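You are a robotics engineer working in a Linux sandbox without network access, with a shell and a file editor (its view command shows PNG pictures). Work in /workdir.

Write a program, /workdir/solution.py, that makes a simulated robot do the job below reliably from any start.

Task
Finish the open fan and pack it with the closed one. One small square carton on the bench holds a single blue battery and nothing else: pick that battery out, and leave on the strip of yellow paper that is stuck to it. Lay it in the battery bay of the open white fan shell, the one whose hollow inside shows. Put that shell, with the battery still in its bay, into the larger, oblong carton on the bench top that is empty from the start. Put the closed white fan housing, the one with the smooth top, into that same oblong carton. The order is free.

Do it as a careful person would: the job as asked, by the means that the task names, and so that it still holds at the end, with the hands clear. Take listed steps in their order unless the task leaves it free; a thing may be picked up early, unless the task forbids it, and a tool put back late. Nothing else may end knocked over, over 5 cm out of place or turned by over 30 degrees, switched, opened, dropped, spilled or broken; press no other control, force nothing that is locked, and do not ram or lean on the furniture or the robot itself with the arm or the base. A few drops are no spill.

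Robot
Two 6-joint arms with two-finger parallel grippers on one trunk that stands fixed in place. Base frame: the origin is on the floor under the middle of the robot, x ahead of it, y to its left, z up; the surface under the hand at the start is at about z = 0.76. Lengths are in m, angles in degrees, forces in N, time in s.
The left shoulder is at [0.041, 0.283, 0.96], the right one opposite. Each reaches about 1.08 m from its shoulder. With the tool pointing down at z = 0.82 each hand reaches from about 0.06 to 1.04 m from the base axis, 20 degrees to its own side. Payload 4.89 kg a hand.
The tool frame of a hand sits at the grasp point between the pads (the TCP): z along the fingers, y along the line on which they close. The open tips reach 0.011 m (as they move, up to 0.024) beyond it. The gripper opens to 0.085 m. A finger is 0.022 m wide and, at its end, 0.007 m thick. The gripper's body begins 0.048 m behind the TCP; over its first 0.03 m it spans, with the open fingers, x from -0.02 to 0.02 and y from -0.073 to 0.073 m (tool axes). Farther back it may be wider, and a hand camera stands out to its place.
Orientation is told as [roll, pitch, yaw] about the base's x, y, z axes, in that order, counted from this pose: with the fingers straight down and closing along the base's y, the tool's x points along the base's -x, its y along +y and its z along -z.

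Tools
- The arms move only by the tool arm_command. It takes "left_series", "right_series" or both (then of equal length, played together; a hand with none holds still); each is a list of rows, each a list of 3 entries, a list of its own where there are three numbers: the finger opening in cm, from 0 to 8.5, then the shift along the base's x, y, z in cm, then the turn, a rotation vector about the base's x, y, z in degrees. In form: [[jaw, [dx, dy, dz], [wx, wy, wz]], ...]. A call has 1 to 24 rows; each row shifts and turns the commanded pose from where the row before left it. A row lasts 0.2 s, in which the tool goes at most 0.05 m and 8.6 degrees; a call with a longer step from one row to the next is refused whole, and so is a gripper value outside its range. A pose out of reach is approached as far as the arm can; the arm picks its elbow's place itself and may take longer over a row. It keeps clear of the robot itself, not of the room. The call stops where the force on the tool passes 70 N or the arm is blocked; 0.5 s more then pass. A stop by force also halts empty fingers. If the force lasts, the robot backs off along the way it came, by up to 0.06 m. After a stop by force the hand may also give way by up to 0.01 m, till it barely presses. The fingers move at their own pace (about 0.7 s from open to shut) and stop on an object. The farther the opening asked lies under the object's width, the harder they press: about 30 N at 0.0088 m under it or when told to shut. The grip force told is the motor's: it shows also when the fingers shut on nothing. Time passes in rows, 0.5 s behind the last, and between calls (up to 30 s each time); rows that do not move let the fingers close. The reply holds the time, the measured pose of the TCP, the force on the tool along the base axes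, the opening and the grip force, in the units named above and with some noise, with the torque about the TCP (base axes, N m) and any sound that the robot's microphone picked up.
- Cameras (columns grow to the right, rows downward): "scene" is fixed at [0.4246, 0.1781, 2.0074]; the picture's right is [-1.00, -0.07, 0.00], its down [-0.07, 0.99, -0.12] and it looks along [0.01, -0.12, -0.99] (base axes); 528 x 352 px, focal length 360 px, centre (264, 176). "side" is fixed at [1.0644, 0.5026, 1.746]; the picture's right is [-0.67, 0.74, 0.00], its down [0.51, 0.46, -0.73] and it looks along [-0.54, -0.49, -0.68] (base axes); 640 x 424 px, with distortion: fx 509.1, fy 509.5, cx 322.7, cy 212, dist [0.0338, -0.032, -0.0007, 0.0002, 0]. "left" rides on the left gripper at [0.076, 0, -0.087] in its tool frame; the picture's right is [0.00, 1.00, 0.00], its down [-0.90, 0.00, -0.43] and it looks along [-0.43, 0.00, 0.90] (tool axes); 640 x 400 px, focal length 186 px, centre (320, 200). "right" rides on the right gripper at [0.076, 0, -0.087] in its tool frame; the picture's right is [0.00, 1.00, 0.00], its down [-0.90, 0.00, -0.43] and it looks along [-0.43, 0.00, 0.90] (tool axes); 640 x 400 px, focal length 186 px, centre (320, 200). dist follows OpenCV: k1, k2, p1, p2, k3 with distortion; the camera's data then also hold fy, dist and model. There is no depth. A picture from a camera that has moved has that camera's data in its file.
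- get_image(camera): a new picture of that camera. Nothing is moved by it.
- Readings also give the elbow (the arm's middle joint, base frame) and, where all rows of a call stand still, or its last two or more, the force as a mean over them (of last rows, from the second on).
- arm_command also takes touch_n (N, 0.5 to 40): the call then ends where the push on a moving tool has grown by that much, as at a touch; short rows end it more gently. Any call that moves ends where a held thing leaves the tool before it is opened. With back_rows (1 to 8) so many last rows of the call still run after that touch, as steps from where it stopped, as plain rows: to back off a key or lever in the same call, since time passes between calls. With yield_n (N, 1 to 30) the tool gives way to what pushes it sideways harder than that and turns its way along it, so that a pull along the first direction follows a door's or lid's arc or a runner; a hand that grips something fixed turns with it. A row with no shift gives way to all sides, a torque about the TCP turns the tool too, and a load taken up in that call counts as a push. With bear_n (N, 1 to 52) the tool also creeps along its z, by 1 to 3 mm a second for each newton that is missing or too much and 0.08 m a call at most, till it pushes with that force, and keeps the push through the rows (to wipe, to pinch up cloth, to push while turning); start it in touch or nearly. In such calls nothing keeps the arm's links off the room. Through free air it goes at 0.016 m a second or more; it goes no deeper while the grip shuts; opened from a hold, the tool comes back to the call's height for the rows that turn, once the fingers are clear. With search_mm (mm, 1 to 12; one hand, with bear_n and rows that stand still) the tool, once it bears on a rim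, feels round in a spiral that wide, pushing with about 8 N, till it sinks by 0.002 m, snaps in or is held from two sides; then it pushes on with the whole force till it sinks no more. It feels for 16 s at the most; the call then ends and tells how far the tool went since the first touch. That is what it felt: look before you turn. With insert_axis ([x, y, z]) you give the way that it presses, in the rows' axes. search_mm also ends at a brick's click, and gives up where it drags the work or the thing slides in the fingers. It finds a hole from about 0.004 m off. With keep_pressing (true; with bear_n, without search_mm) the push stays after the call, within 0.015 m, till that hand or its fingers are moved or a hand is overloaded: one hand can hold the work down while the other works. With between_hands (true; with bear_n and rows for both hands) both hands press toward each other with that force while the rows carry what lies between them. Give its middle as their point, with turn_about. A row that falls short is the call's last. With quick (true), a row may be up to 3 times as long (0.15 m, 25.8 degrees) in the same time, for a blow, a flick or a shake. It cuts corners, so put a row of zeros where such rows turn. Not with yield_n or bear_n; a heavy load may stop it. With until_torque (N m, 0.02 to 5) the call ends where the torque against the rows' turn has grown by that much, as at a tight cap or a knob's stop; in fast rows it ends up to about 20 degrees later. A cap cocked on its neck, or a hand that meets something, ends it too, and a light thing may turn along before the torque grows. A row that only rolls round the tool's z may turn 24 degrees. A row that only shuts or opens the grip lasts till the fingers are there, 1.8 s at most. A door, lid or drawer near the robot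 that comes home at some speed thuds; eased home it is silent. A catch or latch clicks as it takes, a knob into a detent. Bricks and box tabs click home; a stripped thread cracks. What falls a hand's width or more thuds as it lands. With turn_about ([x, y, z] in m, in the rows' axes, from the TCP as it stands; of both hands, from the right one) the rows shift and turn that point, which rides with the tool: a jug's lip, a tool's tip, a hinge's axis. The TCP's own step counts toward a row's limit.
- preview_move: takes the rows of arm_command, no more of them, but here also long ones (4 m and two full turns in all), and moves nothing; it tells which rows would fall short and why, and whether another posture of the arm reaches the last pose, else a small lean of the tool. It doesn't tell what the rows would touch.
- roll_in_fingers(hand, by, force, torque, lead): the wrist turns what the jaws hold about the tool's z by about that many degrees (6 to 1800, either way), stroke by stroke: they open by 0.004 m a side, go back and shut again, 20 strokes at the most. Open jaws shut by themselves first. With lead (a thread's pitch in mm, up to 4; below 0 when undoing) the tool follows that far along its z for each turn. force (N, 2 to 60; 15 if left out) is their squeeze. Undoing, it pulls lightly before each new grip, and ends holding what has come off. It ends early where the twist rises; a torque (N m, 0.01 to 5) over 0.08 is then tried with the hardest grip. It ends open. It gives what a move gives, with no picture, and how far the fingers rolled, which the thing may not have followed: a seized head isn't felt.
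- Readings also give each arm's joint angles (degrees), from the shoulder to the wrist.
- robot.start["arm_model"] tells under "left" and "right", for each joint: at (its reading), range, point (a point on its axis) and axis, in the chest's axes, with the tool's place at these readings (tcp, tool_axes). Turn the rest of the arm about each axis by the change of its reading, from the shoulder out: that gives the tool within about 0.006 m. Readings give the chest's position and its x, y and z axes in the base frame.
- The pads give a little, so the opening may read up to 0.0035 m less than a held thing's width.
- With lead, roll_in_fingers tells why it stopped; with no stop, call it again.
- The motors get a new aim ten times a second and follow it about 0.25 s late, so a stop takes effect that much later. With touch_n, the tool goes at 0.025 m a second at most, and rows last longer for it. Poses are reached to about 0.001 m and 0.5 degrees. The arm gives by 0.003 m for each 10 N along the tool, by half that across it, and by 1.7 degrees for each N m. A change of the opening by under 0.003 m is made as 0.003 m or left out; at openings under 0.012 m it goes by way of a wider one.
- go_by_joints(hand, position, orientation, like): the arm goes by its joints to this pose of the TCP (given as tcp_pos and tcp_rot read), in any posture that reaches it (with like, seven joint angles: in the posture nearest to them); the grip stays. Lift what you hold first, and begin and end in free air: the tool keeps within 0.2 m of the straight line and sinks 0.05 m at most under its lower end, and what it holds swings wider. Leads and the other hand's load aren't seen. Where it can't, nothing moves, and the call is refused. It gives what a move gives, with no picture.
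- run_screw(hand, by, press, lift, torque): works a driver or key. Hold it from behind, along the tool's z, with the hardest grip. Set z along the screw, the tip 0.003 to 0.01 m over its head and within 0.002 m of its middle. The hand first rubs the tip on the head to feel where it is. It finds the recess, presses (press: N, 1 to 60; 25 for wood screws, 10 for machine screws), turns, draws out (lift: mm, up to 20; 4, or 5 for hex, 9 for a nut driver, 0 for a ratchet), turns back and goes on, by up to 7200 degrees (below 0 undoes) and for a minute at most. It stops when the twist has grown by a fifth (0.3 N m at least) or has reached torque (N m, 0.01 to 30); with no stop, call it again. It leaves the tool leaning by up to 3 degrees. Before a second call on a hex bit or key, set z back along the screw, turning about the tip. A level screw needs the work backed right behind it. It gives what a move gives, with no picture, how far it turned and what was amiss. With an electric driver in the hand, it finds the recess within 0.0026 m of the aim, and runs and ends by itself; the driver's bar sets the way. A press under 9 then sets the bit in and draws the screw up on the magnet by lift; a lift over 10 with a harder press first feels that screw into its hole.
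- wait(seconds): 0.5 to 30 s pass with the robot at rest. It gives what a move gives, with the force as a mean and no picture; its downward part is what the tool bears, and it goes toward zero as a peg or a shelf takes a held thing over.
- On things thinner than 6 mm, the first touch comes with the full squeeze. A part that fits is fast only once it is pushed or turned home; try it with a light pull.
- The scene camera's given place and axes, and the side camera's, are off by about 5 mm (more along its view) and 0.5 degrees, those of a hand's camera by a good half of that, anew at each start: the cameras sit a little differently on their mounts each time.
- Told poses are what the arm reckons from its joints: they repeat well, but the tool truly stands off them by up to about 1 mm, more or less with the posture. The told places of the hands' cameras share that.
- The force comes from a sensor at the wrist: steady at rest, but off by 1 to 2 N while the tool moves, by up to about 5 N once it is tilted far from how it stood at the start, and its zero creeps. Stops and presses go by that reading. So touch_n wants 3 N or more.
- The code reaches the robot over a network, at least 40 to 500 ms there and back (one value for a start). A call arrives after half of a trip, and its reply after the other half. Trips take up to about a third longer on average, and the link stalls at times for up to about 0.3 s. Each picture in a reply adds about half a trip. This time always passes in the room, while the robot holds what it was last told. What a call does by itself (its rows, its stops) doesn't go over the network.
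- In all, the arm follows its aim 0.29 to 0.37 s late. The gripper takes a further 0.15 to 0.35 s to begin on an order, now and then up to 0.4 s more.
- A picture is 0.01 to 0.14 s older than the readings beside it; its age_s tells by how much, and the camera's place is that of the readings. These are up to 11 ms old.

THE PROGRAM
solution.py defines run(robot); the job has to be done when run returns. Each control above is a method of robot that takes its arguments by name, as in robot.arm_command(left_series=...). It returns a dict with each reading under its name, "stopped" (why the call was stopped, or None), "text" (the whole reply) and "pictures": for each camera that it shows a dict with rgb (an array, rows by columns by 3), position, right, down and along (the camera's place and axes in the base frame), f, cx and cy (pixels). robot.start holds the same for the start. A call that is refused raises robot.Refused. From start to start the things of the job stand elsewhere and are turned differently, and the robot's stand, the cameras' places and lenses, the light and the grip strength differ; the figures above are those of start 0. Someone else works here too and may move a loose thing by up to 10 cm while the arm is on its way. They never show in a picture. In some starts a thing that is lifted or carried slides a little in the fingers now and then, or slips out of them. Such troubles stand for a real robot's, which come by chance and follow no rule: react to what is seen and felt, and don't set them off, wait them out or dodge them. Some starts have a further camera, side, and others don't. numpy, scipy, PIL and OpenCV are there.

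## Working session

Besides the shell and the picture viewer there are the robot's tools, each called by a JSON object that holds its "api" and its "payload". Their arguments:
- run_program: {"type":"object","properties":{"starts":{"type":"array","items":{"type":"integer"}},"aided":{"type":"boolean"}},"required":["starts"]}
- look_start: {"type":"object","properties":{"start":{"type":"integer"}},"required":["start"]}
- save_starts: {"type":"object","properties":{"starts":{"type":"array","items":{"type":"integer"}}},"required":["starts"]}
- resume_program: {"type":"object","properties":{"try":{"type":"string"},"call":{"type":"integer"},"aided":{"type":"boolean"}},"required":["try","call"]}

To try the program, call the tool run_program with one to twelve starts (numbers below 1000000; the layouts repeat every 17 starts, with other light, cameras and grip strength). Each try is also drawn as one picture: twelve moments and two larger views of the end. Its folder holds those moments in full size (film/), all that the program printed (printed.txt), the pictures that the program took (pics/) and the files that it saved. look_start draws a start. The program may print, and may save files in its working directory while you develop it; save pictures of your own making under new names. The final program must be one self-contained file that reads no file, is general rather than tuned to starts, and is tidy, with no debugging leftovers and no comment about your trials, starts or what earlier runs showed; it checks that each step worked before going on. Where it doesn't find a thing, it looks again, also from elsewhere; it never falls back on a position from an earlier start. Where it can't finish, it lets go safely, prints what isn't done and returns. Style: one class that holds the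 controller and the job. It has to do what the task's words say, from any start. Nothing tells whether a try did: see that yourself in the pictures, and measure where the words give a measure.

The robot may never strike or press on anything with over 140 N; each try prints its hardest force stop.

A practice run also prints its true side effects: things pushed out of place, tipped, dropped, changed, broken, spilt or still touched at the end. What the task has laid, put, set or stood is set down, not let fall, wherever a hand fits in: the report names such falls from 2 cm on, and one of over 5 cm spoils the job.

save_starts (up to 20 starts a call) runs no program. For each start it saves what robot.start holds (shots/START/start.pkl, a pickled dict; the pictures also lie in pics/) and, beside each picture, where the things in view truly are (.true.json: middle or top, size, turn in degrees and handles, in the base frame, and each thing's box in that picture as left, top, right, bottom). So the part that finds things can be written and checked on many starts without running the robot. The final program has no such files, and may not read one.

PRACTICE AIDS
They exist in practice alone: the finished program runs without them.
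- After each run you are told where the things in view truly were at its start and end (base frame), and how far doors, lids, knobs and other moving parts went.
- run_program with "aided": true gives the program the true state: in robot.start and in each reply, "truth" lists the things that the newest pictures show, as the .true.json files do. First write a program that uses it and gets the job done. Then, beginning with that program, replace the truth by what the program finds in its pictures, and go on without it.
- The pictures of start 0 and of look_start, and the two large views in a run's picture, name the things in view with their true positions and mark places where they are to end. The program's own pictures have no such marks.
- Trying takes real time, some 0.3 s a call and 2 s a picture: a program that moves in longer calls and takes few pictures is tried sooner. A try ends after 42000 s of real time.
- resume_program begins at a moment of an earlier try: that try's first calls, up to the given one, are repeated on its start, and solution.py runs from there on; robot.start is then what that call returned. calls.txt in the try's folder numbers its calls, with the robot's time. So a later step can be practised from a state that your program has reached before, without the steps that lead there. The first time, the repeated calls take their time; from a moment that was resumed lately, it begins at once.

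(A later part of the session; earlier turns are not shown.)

View /workdir/dev/m0.png

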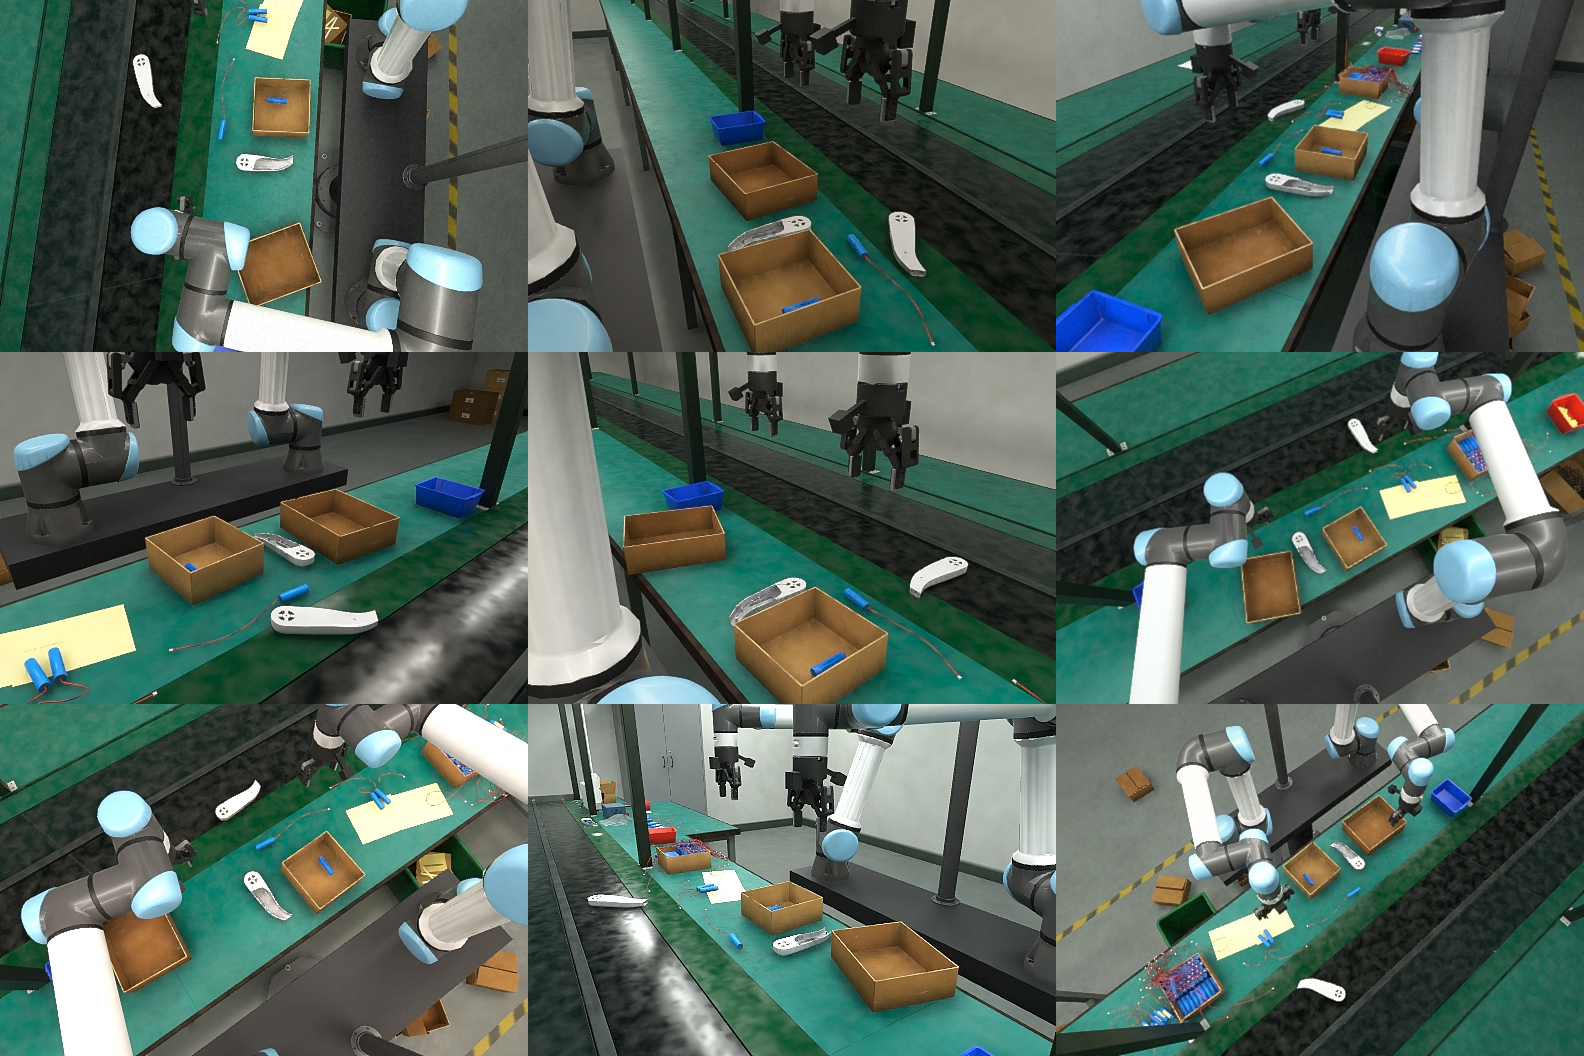

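View /workdir/dev/m1.png

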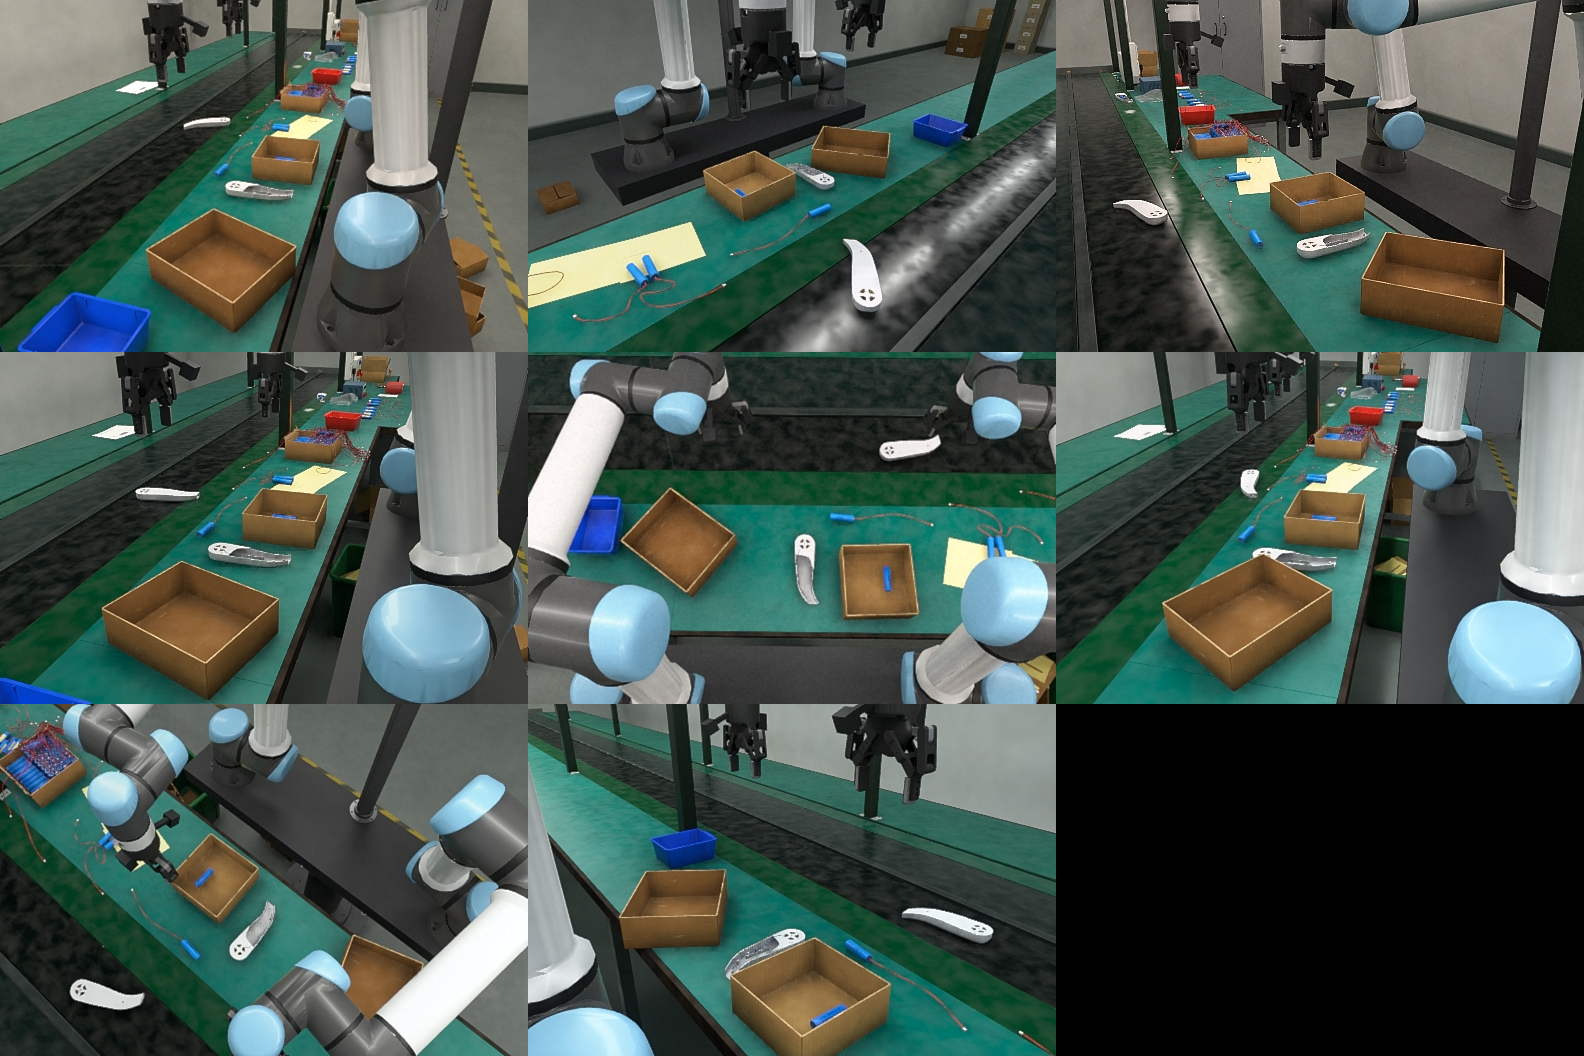

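```bash
cd /workdir; python3 - <<'E'
from PIL import Image
for cam in ['right','side']:
    ims=[Image.open(f'/workdir/shots/{s}/pics/000_{cam}.png') for s in [1,3,4,7,8,10,11,14,16]]
    w,h=ims[0].size
    W=Image.new('RGB',(w*3,h*3))
    for j,im in enumerate(ims):
        W.paste(im,((j%3)*w,(j//3)*h))
    W.save(f'/workdir/dev/m_{cam}.png')
E
```

```text
(no output)
```

View /workdir/dev/m_right.png

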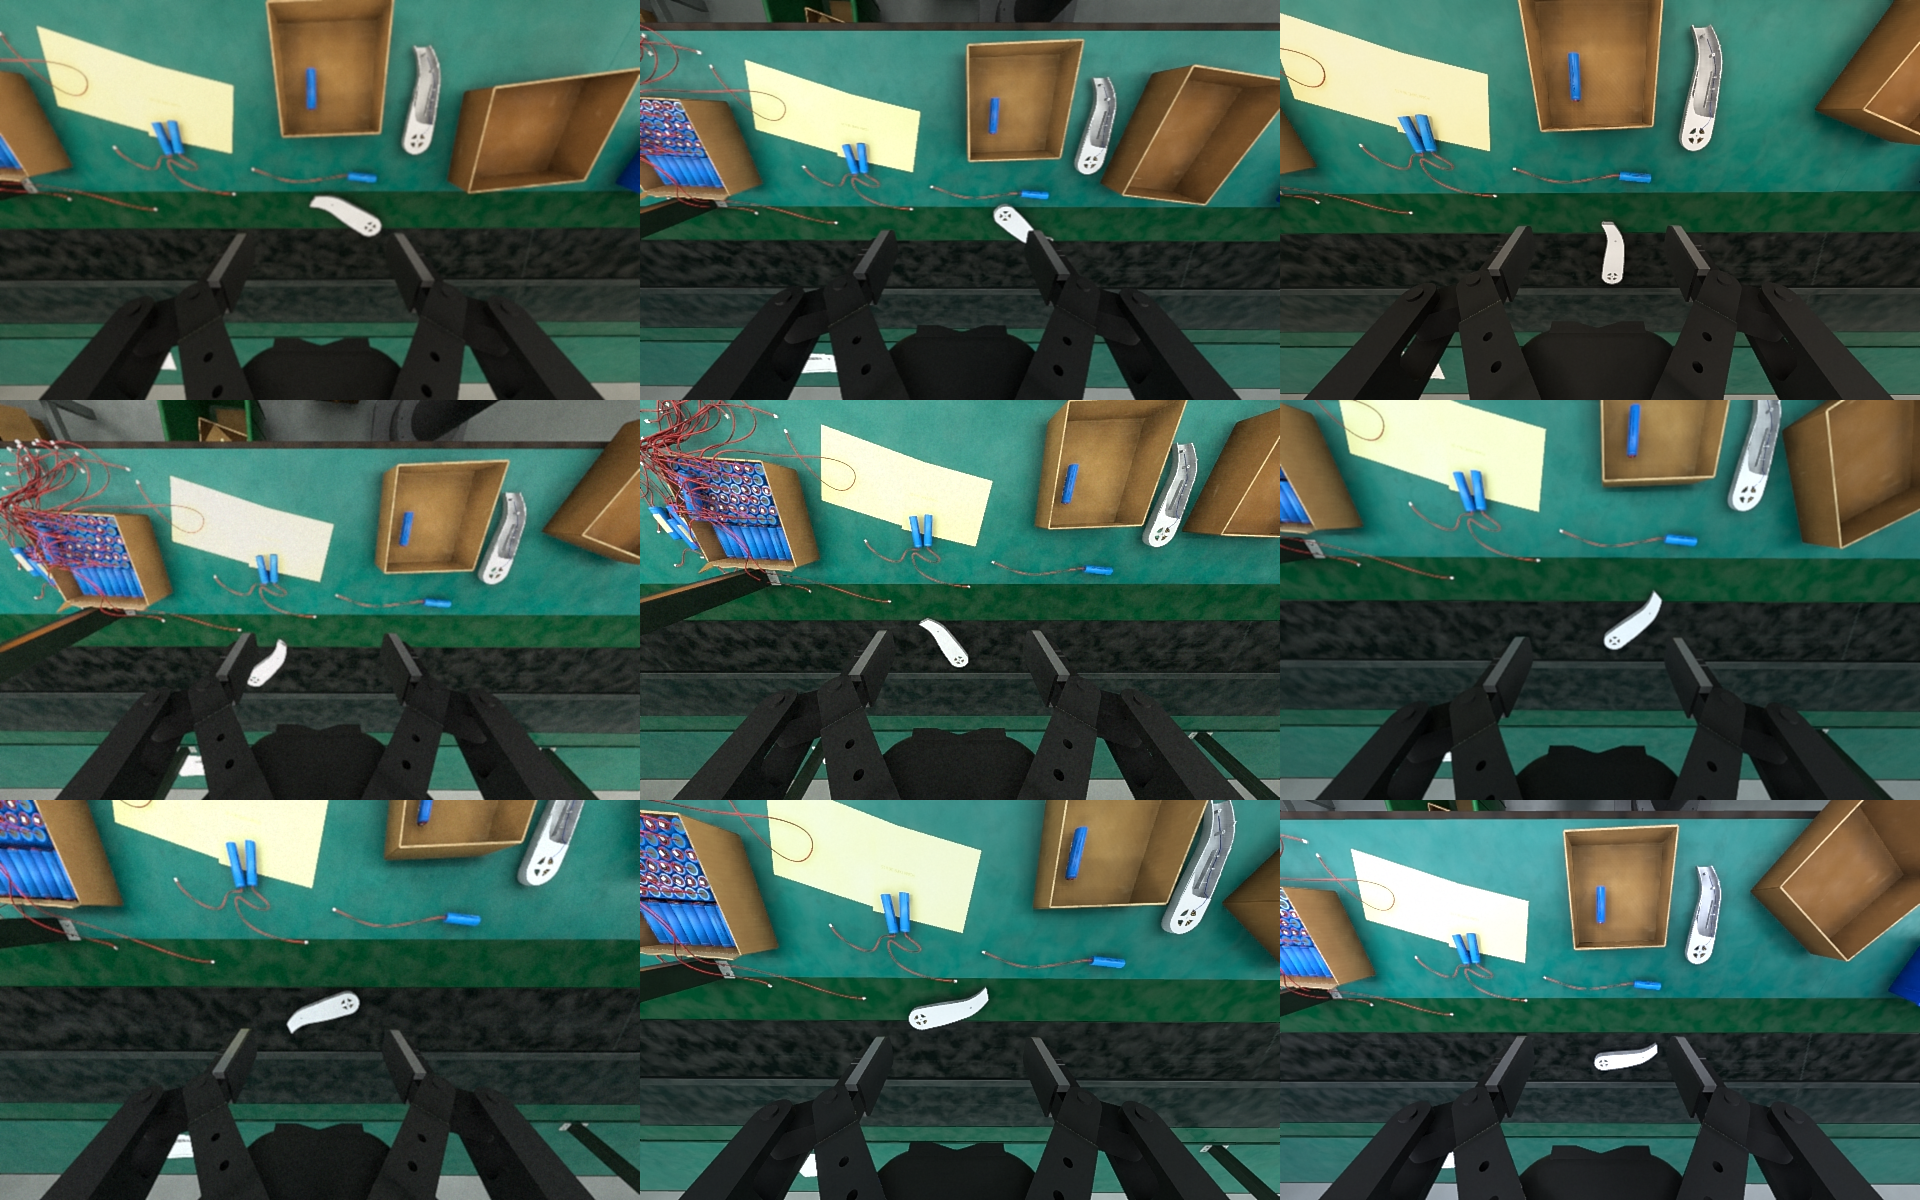

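```bash
cd /workdir; cat > dev/base.py <<'E'
import numpy as np, pickle, cv2
from scipy.spatial.transform import Rotation as Rot
R0=np.diag([-1.,1.,-1.])
def rot_of(rpy): return Rot.from_euler('xyz',rpy,degrees=True).as_matrix()@R0
class X:
    def __init__(s,robot):
        s.r=robot; s.st=robot.start; s.jaw={'left':8.5,'right':8.5}; s.n=0
    def pose(s,h): return np.array(s.st[h+'_tcp_pos'],float), rot_of(s.st[h+'_tcp_rot'])
    def move(s,h,p=None,rpy=None,jaw=None,step=0.045,**kw):
        p0,Ra=s.pose(h)
        p=p0 if p is None else np.array(p,float)
        Rb=Ra if rpy is None else rot_of(rpy)
        if jaw is not None: s.jaw[h]=jaw
        w=Rot.from_matrix(Rb@Ra.T).as_rotvec(degrees=True)
        n=max(1,int(np.ceil(max(np.linalg.norm(p-p0)/step,np.linalg.norm(w)/8.))))
        rows=[[s.jaw[h],list((p-p0)*100/n),list(w/n)] for _ in range(n)]
        for i in range(0,n,24):
            s.st=s.r.arm_command(**{h+'_series':rows[i:i+24]},**kw)
            if s.st['stopped']: break
        print('move',h,np.round(p,4),rpy,'->',s.st[h+'_tcp_pos'],s.st[h+'_tcp_rot'],s.st[h+'_force'],s.st[h+'_gripper_width'],s.st[h+'_grasp_force'],s.st['stopped'],list(s.st.get('pictures',{})),s.st['time_s'])
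        return s.st
    def snap(s,cam,name):
        r=s.r.get_image(camera=cam)
        pickle.dump({'pic':r['pictures'][cam],'truth':r.get('truth'),'st':{k:v for k,v in r.items() if k not in('pictures',)}},open(f'{name}.pkl','wb'))
        cv2.imwrite(name+'.png',r['pictures'][cam]['rgb'][:,:,::-1])
        return r
E
cat dev/base.py > solution.py; cat >> solution.py <<'E'
def run(robot):
    x=X(robot)
    print(robot.start['truth'])
    x.move('right',[0.45,-0.24,1.05],[0,0,0]); print(x.st['text']); print(x.st.keys())
    r=x.snap('right','a_box_hi'); print(r.keys()); print(r['text'])
    x.move('right',[0.45,-0.24,0.90],[0,0,0]); x.snap('right','a_box_mid')
    x.move('right',[0.401,-0.24,0.83],[0,0,0],jaw=5); x.snap('right','a_box_lo')
    x.move('right',[0.401,-0.24,0.90],[0,0,0],jaw=8.5)
    x.move('right',[0.401,-0.24,0.88],[0,0,60]); x.snap('right','a_box_y60')
    x.move('right',[0.401,-0.24,0.88],[0,0,-80]); x.snap('right','a_box_y-80')
    x.move('right',[0.401,-0.24,0.95],[0,0,0])
    x.move('right',[0.49,-0.01,0.95],[0,0,0]); x.snap('right','a_sh_hi')
    x.move('right',[0.49,-0.01,0.85],[0,0,0]); x.snap('right','a_sh_mid')
    x.move('right',[0.49,-0.01,0.81],[0,0,0]); x.snap('right','a_sh_lo')
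    x.move('right',[0.43,-0.01,0.81],[0,0,0]); x.snap('right','a_sh_lo2')
    x.move('right',[0.46,-0.01,0.82],[0,20,0]); x.snap('right','a_sh_lo3')
    x.move('right',[0.43,-0.01,0.88],[0,0,0])
    x.move('right',[0.43,0.03,0.87],[0,0,80]); x.snap('right','a_sh_y80')
    x.move('right',[0.43,0.03,0.82],[0,0,90]); x.snap('right','a_sh_y90')
    x.move('right',[0.43,0.03,0.95],[0,0,90])
    x.move('right',[0.6,-0.15,0.95],[0,0,0])
    x.move('right',[0.88,-0.276,0.88],[0,0,0]); x.snap('right','a_h_mid')
    x.move('right',[0.88,-0.276,0.81],[0,0,0]); x.snap('right','a_h_lo')
    x.move('right',[0.88,-0.30,0.81],[0,0,-73]); x.snap('right','a_h_lo2')
    x.move('right',[0.88,-0.30,0.95],[0,0,-73])
E
```

```text
(no output)
```

{"api": "run_program", "payload": {"starts": [0], "aided": true}}

```text
start 0: the program ran to its end; ended at 43 s after 36 calls; force stops 0; side effects: none; picture: runs/002_start0/film.png
truly, at the start (base frame, m): taped coiled-lead battery middle [0.401, -0.24, 0.774], turned 0.0 degrees; battery bay top [0.42, -0.01, 0.762], turned 0.0 degrees; fan shell middle [0.427, -0.016, 0.773], turned 0.0 degrees; torn carton middle [0.368, 0.321, 0.797], turned 114.0 degrees; closed fan housing middle [0.867, -0.276, 0.771], turned -73.0 degrees; battery lead middle [0.589, -0.269, 0.763]; battery lead middle [0.584, -0.537, 0.762]; fan wheel middle [0.497, -0.01, 0.772], turned to 0.0 degrees (shut 0.0, open 360.0); battery middle [0.491, -0.543, 0.769], turned -5.0 degrees; release sheet middle [0.44, -0.503, 0.76], its own corners [[0.392, -0.4, 0.76], [0.351, -0.575, 0.761], [0.488, -0.606, 0.762], [0.528, -0.431, 0.76]], 100% lying open; battery middle [0.494, -0.572, 0.769], turned 6.0 degrees
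truly, at the end (base frame, m): taped coiled-lead battery middle [0.401, -0.24, 0.774], turned 0.0 degrees; battery bay top [0.42, -0.01, 0.762], turned 0.0 degrees; fan shell middle [0.427, -0.016, 0.773], turned 0.0 degrees; torn carton middle [0.368, 0.321, 0.797], turned 114.0 degrees; closed fan housing middle [0.867, -0.276, 0.771], turned -73.0 degrees; fan wheel middle [0.893, -0.341, 0.77], turned to -0.0 degrees (shut 0.0, open 360.0); battery lead middle [0.589, -0.269, 0.763]; battery middle [0.585, -0.12, 0.769], turned -96.0 degrees; battery lead middle [0.584, -0.537, 0.762]; fan wheel middle [0.497, -0.01, 0.772], turned to 0.0 degrees (shut 0.0, open 360.0)
truly, parts that move: fan wheel turns from 0 (shut) to 360 (open) degrees: 0 at the start, 0 to 0 on the way, 0 at the end; fan wheel turns from 0 (shut) to 360 (open) degrees: 0 at the start, 0 to 0 on the way, 0 at the end; fan wheel turns from 0 (shut) to 360 (open) degrees: -0 at the start, -0 to -0 on the way, -0 at the end
7, -0.7] 0.0851 0.0 None [] 3.6
move right [ 0.401 -0.24   0.83 ] [0, 0, 0] -> [0.4011, -0.24, 0.8304] [-0.2, 0.3, 0.0] [0.2, 0.1, -0.2] 0.0505 0.1 None [] 5.5
move right [ 0.401 -0.24   0.9  ] [0, 0, 0] -> [0.4007, -0.2402, 0.8996] [0.4, -0.1, 0.0] [-0.4, 0.1, -0.8] 0.0851 0.0 None [] 6.8
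move right [ 0.401 -0.24   0.88 ] [0, 0, 60] -> [0.4013, -0.24, 0.8802] [0.1, 0.1, 60.1] [0.0, 0.2, 0.2] 0.0851 0.0 None [] 9.1
move right [ 0.401 -0.24   0.88 ] [0, 0, -80] -> [0.4013, -0.24, 0.8804] [-0.2, -0.1, -80.0] [-0.4, 0.5, -0.2] 0.0851 0.1 None [] 13.6
move right [ 0.401 -0.24   0.95 ] [0, 0, 0] -> [0.4013, -0.2398, 0.9497] [0.1, -0.3, -0.1] [-0.2, -0.1, 0.0] 0.0851 0.0 None [] 16.7
move right [ 0.49 -0.01  0.95] [0, 0, 0] -> [0.4898, -0.0093, 0.9494] [-0.2, 0.2, 0.2] [0.1, 0.1, 0.4] 0.0851 0.1 None [] 18.8
move right [ 0.49 -0.01  0.85] [0, 0, 0] -> [0.4903, -0.0104, 0.8504] [-0.1, -0.2, -0.3] [-0.7, 0.4, -0.1] 0.0851 0.1 None [] 20.2
move right [ 0.49 -0.01  0.81] [0, 0, 0] -> [0.4899, -0.0104, 0.8104] [-0.1, 0.3, 0.2] [0.0, 0.4, -0.2] 0.0851 0.0 None [] 21.6
move right [ 0.43 -0.01  0.81] [0, 0, 0] -> [0.4298, -0.0098, 0.8095] [0.5, -0.4, 0.2] [-0.2, 0.2, -0.5] 0.0851 0.1 None [] 22.9
move right [ 0.46 -0.01  0.82] [0, 20, 0] -> [0.4603, -0.01, 0.8213] [-0.4, 20.2, -0.3] [-0.3, 0.8, 0.0] 0.0851 0.0 None [] 24.4
move right [ 0.43 -0.01  0.88] [0, 0, 0] -> [0.4298, -0.0107, 0.8796] [0.2, 0.2, -0.2] [-0.2, 0.2, -0.7] 0.0851 0.0 None [] 25.9
move right [0.43 0.03 0.87] [0, 0, 80] -> [0.4304, 0.0307, 0.8693] [-0.1, -0.2, 80.5] [-0.7, -0.4, 0.6] 0.0851 0.0 None [] 28.8
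move right [0.43 0.03 0.82] [0, 0, 90] -> [0.4294, 0.0298, 0.8192] [0.1, 0.0, 89.9] [-0.3, 0.2, -0.1] 0.0851 0.1 None [] 30.1
move right [0.43 0.03 0.95] [0, 0, 90] -> [0.43, 0.0296, 0.951] [0.0, -0.1, 89.8] [-0.7, -0.1, -0.9] 0.0851 0.0 None [] 31.6
move right [ 0.6  -0.15  0.95] [0, 0, 0] -> [0.6004, -0.1507, 0.949] [-0.2, 0.5, 0.0] [-1.0, 0.1, -0.3] 0.0851 0.0 None [] 34.7
move right [ 0.88  -0.276  0.88 ] [0, 0, 0] -> [0.8799, -0.2754, 0.8804] [0.3, 0.1, 0.2] [-0.7, -0.4, -0.1] 0.0851 0.1 None [] 36.8
move right [ 0.88  -0.276  0.81 ] [0, 0, 0] -> [0.8803, -0.2756, 0.8103] [-0.3, -0.2, -0.3] [-0.4, -0.2, -0.5] 0.0851 0.0 None [] 38.1
move right [ 0.88 -0.3   0.81] [0, 0, -73] -> [0.8795, -0.3004, 0.8099] [-0.2, -0.2, -72.8] [-0.1, 0.2, -0.2] 0.0851 0.0 None [] 41.0
move right [ 0.88 -0.3   0.95] [0, 0, -73] -> [0.8797, -0.2992, 0.9493] [0.2, 0.1, -73.2] [-0.5, 0.1, -1.3] 0.0851 0.0 None [] 42.6
```

```bash
cd /workdir; ls . runs/002_start0 runs/002_start0/*/ | head -100; head -c 5000 runs/002_start0/printed.txt | tail -c 2800; cat runs/002_start0/calls.txt | head -8
```

```text
.:
dev
pics
runs
shots
solution.py
start0

runs/002_start0:
a_box_hi.pkl
a_box_hi.png
a_box_lo.pkl
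a_box_lo.png
a_box_mid.pkl
a_box_mid.png
a_box_y-80.pkl
a_box_y-80.png
a_box_y60.pkl
a_box_y60.png
a_h_lo.pkl
a_h_lo.png
a_h_lo2.pkl
a_h_lo2.png
a_h_mid.pkl
a_h_mid.png
a_sh_hi.pkl
a_sh_hi.png
a_sh_lo.pkl
a_sh_lo.png
a_sh_lo2.pkl
a_sh_lo2.png
a_sh_lo3.pkl
a_sh_lo3.png
a_sh_mid.pkl
a_sh_mid.png
a_sh_y80.pkl
a_sh_y80.png
a_sh_y90.pkl
a_sh_y90.png
calls.txt
film
film.png
pics
printed.txt
solution.py

runs/002_start0/film/:
00_0s.png
01_6s.png
02_6s.png
03_14s.png
04_19s.png
05_24s.png
06_24s.png
07_30s.png
08_37s.png
09_43s.png
10_43s.png
11_43s.png

runs/002_start0/pics/:
000_left.json
000_left.png
000_right.json
000_right.png
000_scene.json
000_scene.png
000_side.json
000_side.png
002_right.json
002_right.png
004_right.json
004_right.png
007_right.json
007_right.png
010_right.json
010_right.png
013_right.json
013_right.png
017_right.json
017_right.png
019_right.json
019_right.png
021_right.json
021_right.png
023_right.json
023_right.png
026_right.json
026_right.png
029_right.json
029_right.png
032_right.json
032_right.png
037_right.json
037_right.png
039_right.json
039_right.png
041_right.json
041_right.png
, 0.4031, 1.3789]
right_tcp_pos: [0.4498, -0.2398, 1.0498]
right_tcp_rot: [-0.3, -0.2, 0.0]
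right_force: [-0.3, -0.1, -0.5]
right_ft_torque: [0.03, -0.05, 0.0]
right_gripper_width: 0.0851
right_grasp_force: 0.0
right_joint angles: [6.8, -10.1, 0.0, 112.9, 102.9, 90.3, 6.8]
right_elbow: [-0.0148, -0.4222, 1.3781]
right joints allow a turn about the tool's z of: [160.0, -180.0]
chest position: [0.0001, 0.0, 0.96]
chest axes: [[1.0, 0.0, -0.0001], [0.0, 1.0, 0.0], [0.0001, 0.0, 1.0]]
dict_keys(['stopped', 'text', 'time_s', 'left_tcp_pos', 'left_tcp_rot', 'left_force', 'left_ft_torque', 'left_gripper_width', 'left_grasp_force', 'left_joint angles', 'left_elbow', 'right_tcp_pos', 'right_tcp_rot', 'right_force', 'right_ft_torque', 'right_gripper_width', 'right_grasp_force', 'right_joint angles', 'right_elbow', "right joints allow a turn about the tool's z of", 'chest position', 'chest axes', 'truth', 'pictures'])
dict_keys(['stopped', 'text', 'taken', 'truth', 'pictures'])
taken
move right [ 0.45 -0.24  0.9 ] [0, 0, 0] -> [0.4504, -0.2397, 0.9] [0.3, 0.1, 0.0] [-0.4, -0.7, -0.7] 0.0851 0.0 None [] 3.6
move right [ 0.401 -0.24   0.83 ] [0, 0, 0] -> [0.4011, -0.24, 0.8304] [-0.2, 0.3, 0.0] [0.2, 0.1, -0.2] 0.0505 0.1 None [] 5.5
move right [ 0.401 -0.24   0.9  ] [0, 0, 0] -> [0.4007, -0.2402, 0.8996] [0.4, -0.1, 0.0] [-0.4, 0.1, -0.8] 0.0851 0.0 None [] 6.8
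move right [ 0.401 -0.24   0.88 ] [0, 0, 60] -> [0.4013, -0.24, 0.8802] [0.1, 0.1, 60.1] [0.0, 0.2, 0.2] 0.0851 0.0 None [] 9.1
move right [ 0.401 -0.24   0.88 ] [0, 0, -80] -> [0.4013, -0.24, 0.8804] [-0.2, -0.1, -80.0] [-0.4, 0.5, -0.2] 0.0851 0.1 None [] 13.6
move right [ 0.401 -0.24   0.95 ] [0, 0, 0] -> [0.4013, -0.2398, 0.9497] [0.1, -0.3, -0.1] [-0.2, -0.1, 0.0] 0.0851 0.0 None [] 16.7
move right [ 0.49 -0.01  0.95] [0, 0, 0] -> [0.4898, -0.0093, 0.9494] [-0.2, 0.2, 0.2] [0.1, 0.1, 0.4] 0.0851 0.1 None [] 18.8
move right [ 0.49 -0.01  0.85] [0, 0, 0] -> [0.4903, -0.0104, 0.8504] [-0.1, -0.2, -0.3] [-0.7, 0.4, -0.1] 0.0851 0.1 None [] 20.2
move right [ 0.49 -0.01  0.81] [0, 0, 0] -> [0.4899, -0.0104, 0.8104] [-0.1, 0.3, 0.2] [0.0, 0.4, -0.2] 0.0851 0.0 None [] 21.6
move right [ 0.43 -0.01  0.81] [0, 0, 0] -> [0.4298, -0.0098, 0.8095] [0.5, -0.4, 0.2] [-0.2, 0.2, -0.5] 0.0851 0.1 None [] 22.9
move right [ 0.46 -0.01  0.82] [0, 20, 0] -> [0.4603, -0.01, 0.8213] [-0.4, 20.2, -0.3] [-0.3, 0.8, 0.0] 0.0851 0.0 None [] 24.4
move right [ 0.43 -0.01  0.88] [0, 0, 0] -> [0.4298, -0.0107, 0.8796] [0.2, 0.2, -0.2] [-0.2, 0.2, -0.7] 0.0851 0.0 None [] 25.9
move right [0.43 0.03 0.87] [0, 0, 80] -> [0.4304, 0.0307, 0.8693] [-0.1, -0.2, 80.5] [-0.7, -0.4, 0.6] 0.0851 0.0 None [] 28.8
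move right [0.43 0.03 0.82] [0, 0, 90] -> [0.4294, 0.0298, 0.8192] [0.1, 0.0, 89.9] [-0.3, 0.2, -0.1] 0.0851 0.1 None [] 30.1
move 1 1.9 s arm_command
2 2.0 s get_image
3 3.6 s arm_command
4 3.7 s get_image
5 5.5 s arm_command
6 5.6 s get_image
7 6.8 s arm_command
8 9.1 s arm_command
```

```bash
cd /workdir; cat > dev/mont.py <<'E'
import sys
from PIL import Image, ImageDraw
def mont(files,out,cols=2,scale=1.0,crop=None):
    ims=[Image.open(f).convert('RGB') for f in files]
    if crop: ims=[i.crop(crop) for i in ims]
    ims=[i.resize((int(i.width*scale),int(i.height*scale)),Image.BICUBIC) for i in ims]
    w=max(i.width for i in ims);h=max(i.height for i in ims)
    W=Image.new('RGB',(w*cols,h*((len(ims)+cols-1)//cols)))
    for j,im in enumerate(ims):
        ImageDraw.Draw(im).text((4,4),files[j][-32:],fill=(255,0,255))
        W.paste(im,((j%cols)*w,(j//cols)*h))
    W.save(out)
if __name__=='__main__':
    mont(sys.argv[4:],sys.argv[1],int(sys.argv[2]),float(sys.argv[3]))
E
R=runs/002_start0; python3 - <<'E'
import sys; sys.path.insert(0,'/workdir/dev')
from mont import mont
R='/workdir/runs/002_start0/'
mont([R+f'{n}.png' for n in ['a_box_mid','a_box_lo','a_box_y60','a_box_y-80']],'/workdir/dev/t1.png',2,2.0,(140,20,500,300))
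mont([R+f'{n}.png' for n in ['a_sh_mid','a_sh_lo','a_sh_lo2','a_sh_y90']],'/workdir/dev/t2.png',2,2.0,(110,0,530,280))
mont([R+f'{n}.png' for n in ['a_h_mid','a_h_lo','a_h_lo2','a_sh_y80']],'/workdir/dev/t3.png',2,1.5,(110,0,530,280))
E
```

```text
(no output)
```

View /workdir/dev/t1.png

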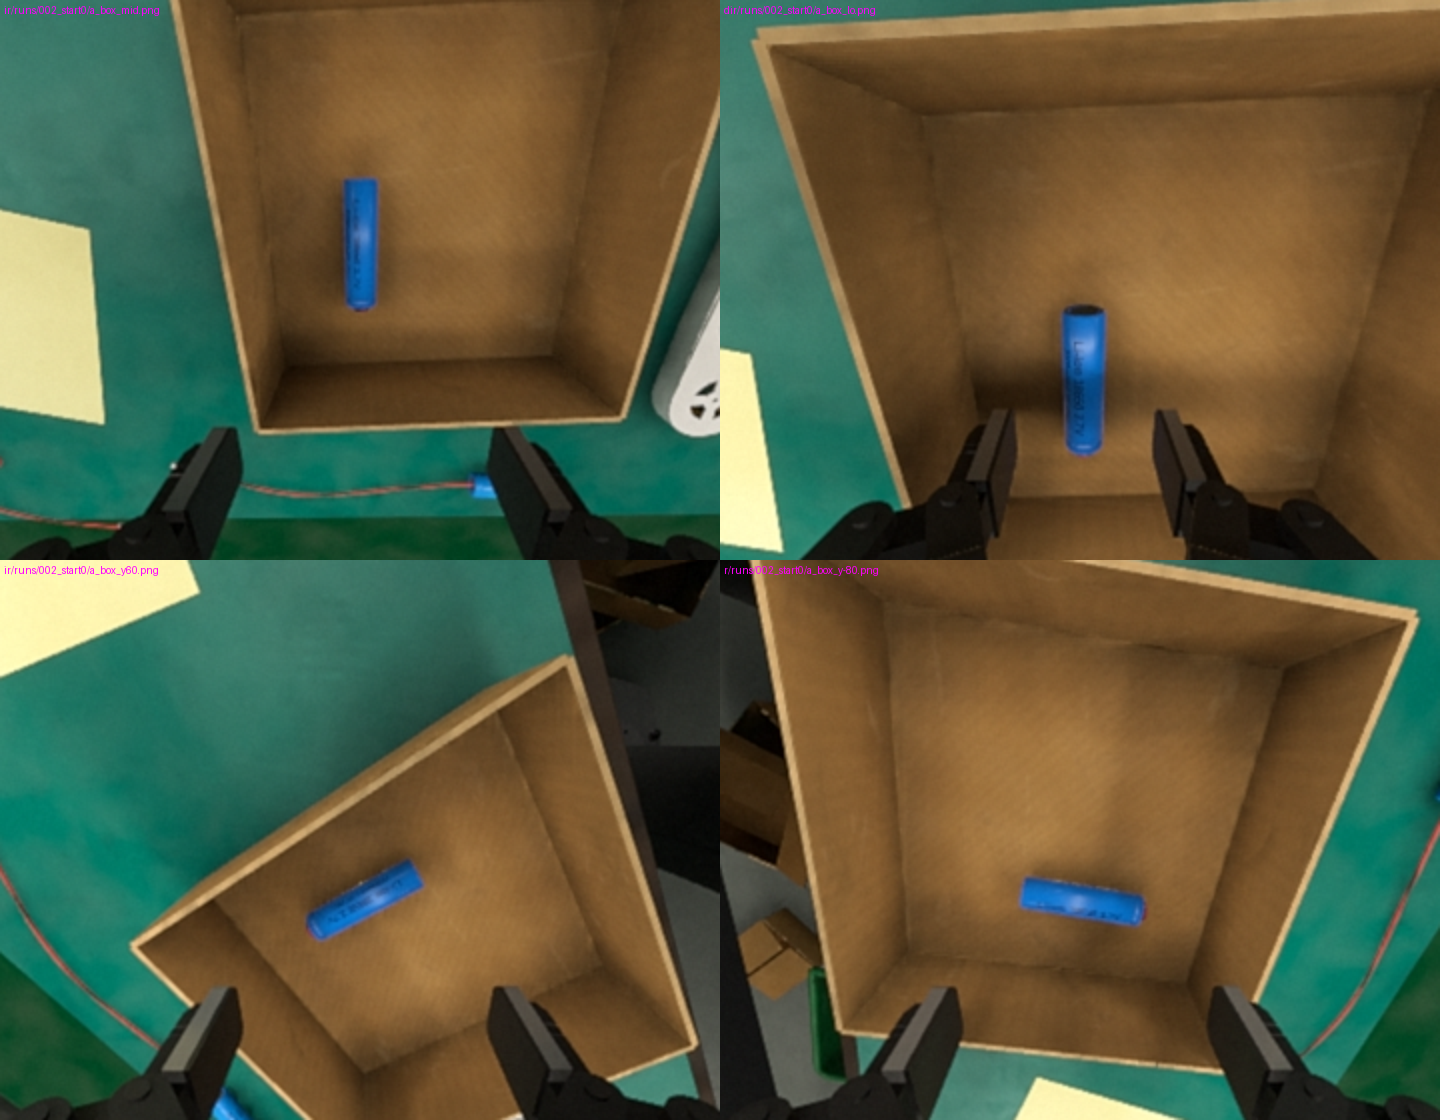

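View /workdir/dev/t2.png

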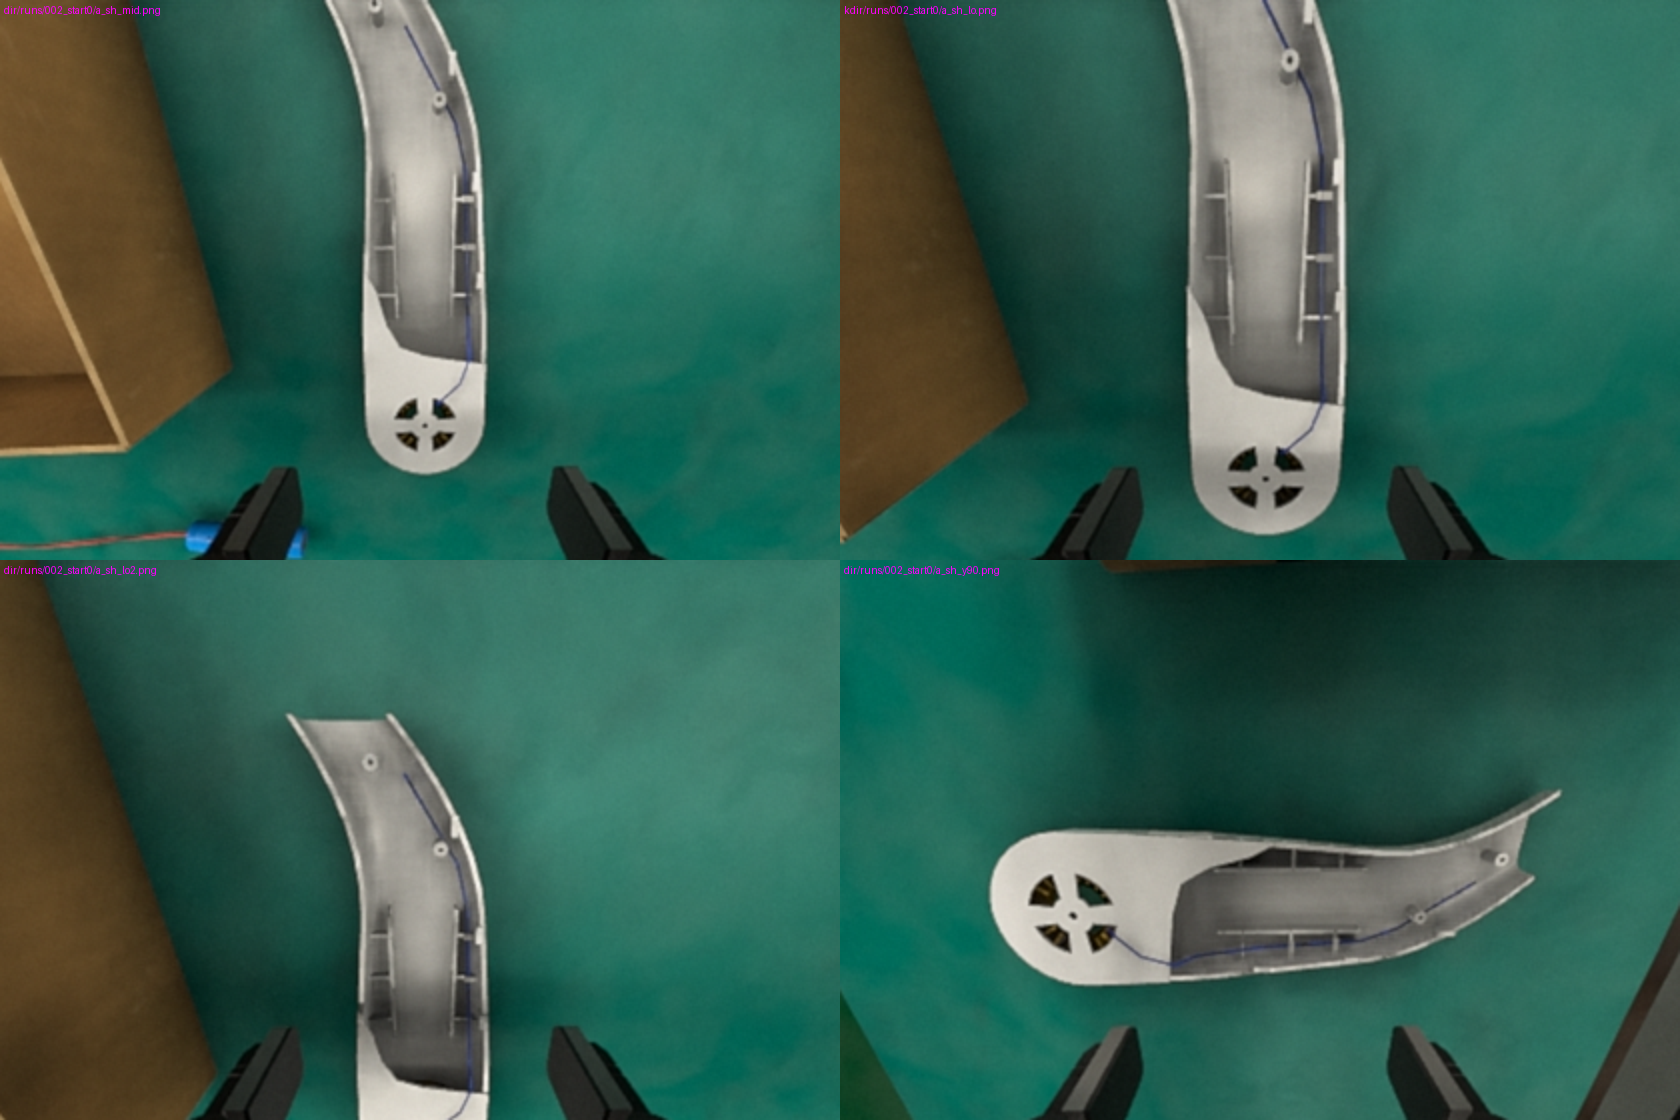

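View /workdir/dev/t3.png

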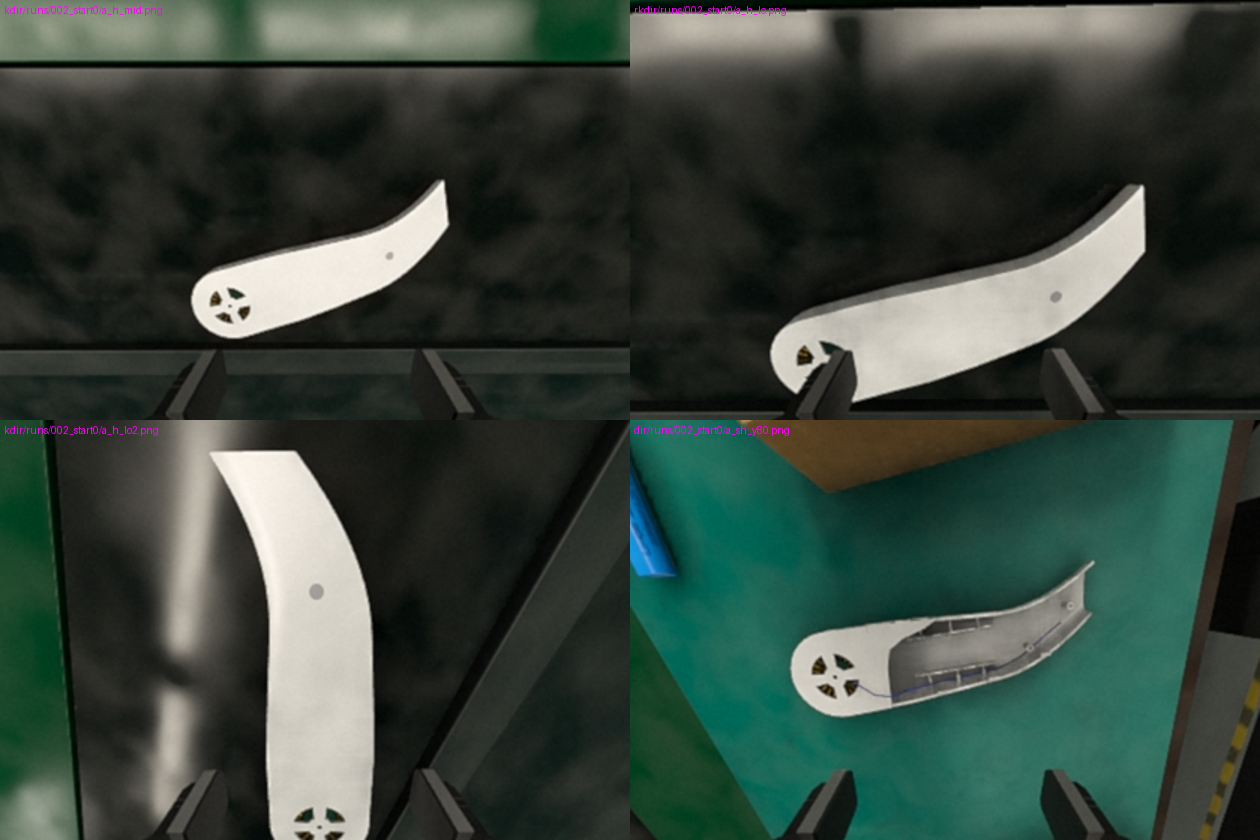

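```bash
cd /workdir; cat > dev/geo.py <<'E'
import numpy as np, pickle, cv2
def load(f): return pickle.load(open(f,'rb'))
def proj(p,P):
    d=np.asarray(P,float)-p['position']
    z=d@p['along']; x=d@p['right']/z; y=d@p['down']/z
    return np.stack([p['cx']+p['f']*x,p['cy']+p.get('fy',p['f'])*y],-1)
def ray(p,uv):
    uv=np.asarray(uv,float)
    return p['along']+((uv[...,0]-p['cx'])/p['f'])[...,None]*p['right']+((uv[...,1]-p['cy'])/p['f'])[...,None]*p['down']
def ortho(p,c,yaw,z,xr,yr,res,off=0.0):
    xs=np.arange(xr[0],xr[1],res); ys=np.arange(yr[1],yr[0],-res)
    X,Y=np.meshgrid(xs,ys); a=np.radians(yaw)
    P=np.stack([c[0]+X*np.cos(a)-Y*np.sin(a),c[1]+X*np.sin(a)+Y*np.cos(a),np.full_like(X,z)],-1)
    uv=(proj(p,P)-off).astype(np.float32)
    return cv2.remap(p['rgb'],uv[...,0],uv[...,1],cv2.INTER_CUBIC)
def grid(im,xr,yr,res,step=0.01):
    im=im.copy(); o=im.copy()
    for x in np.arange(np.ceil(xr[0]/step),xr[1]/step)*step:
        u=int(round((x-xr[0])/res)); cv2.line(o,(u,0),(u,im.shape[0]),(255,0,0),1); cv2.putText(im,'%d'%round(x*1000),(u+2,12),0,0.35,(255,255,0),1)
    for y in np.arange(np.ceil(yr[0]/step),yr[1]/step)*step:
        v=int(round((yr[1]-y)/res)); cv2.line(o,(0,v),(im.shape[1],v),(255,0,0),1); cv2.putText(im,'%d'%round(y*1000),(2,v-2),0,0.35,(255,255,0),1)
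    return cv2.addWeighted(im,0.75,o,0.25,0)
E
python3 - <<'E'
import sys; sys.path.insert(0,'/workdir/dev')
from geo import *
R='/workdir/runs/002_start0/'
xr=(-0.1,0.115);yr=(-0.05,0.035);res=0.00025
rows=[]
for n in ['a_sh_lo','a_sh_lo2','a_sh_y90']:
    p=load(R+n+'.pkl')['pic']; print(p['position'])
    rows.append(np.hstack([grid(ortho(p,(0.42,-0.01),0,z,xr,yr,res,0.5),xr,yr,res) for z in (0.785,0.770)]))
cv2.imwrite('/workdir/dev/t1.png',np.vstack(rows)[:,:,::-1])
E
```

```text
[ 0.413  -0.0106  0.897 ]
[ 0.3518 -0.0107  0.8956]
[ 0.4286 -0.0463  0.906 ]
```

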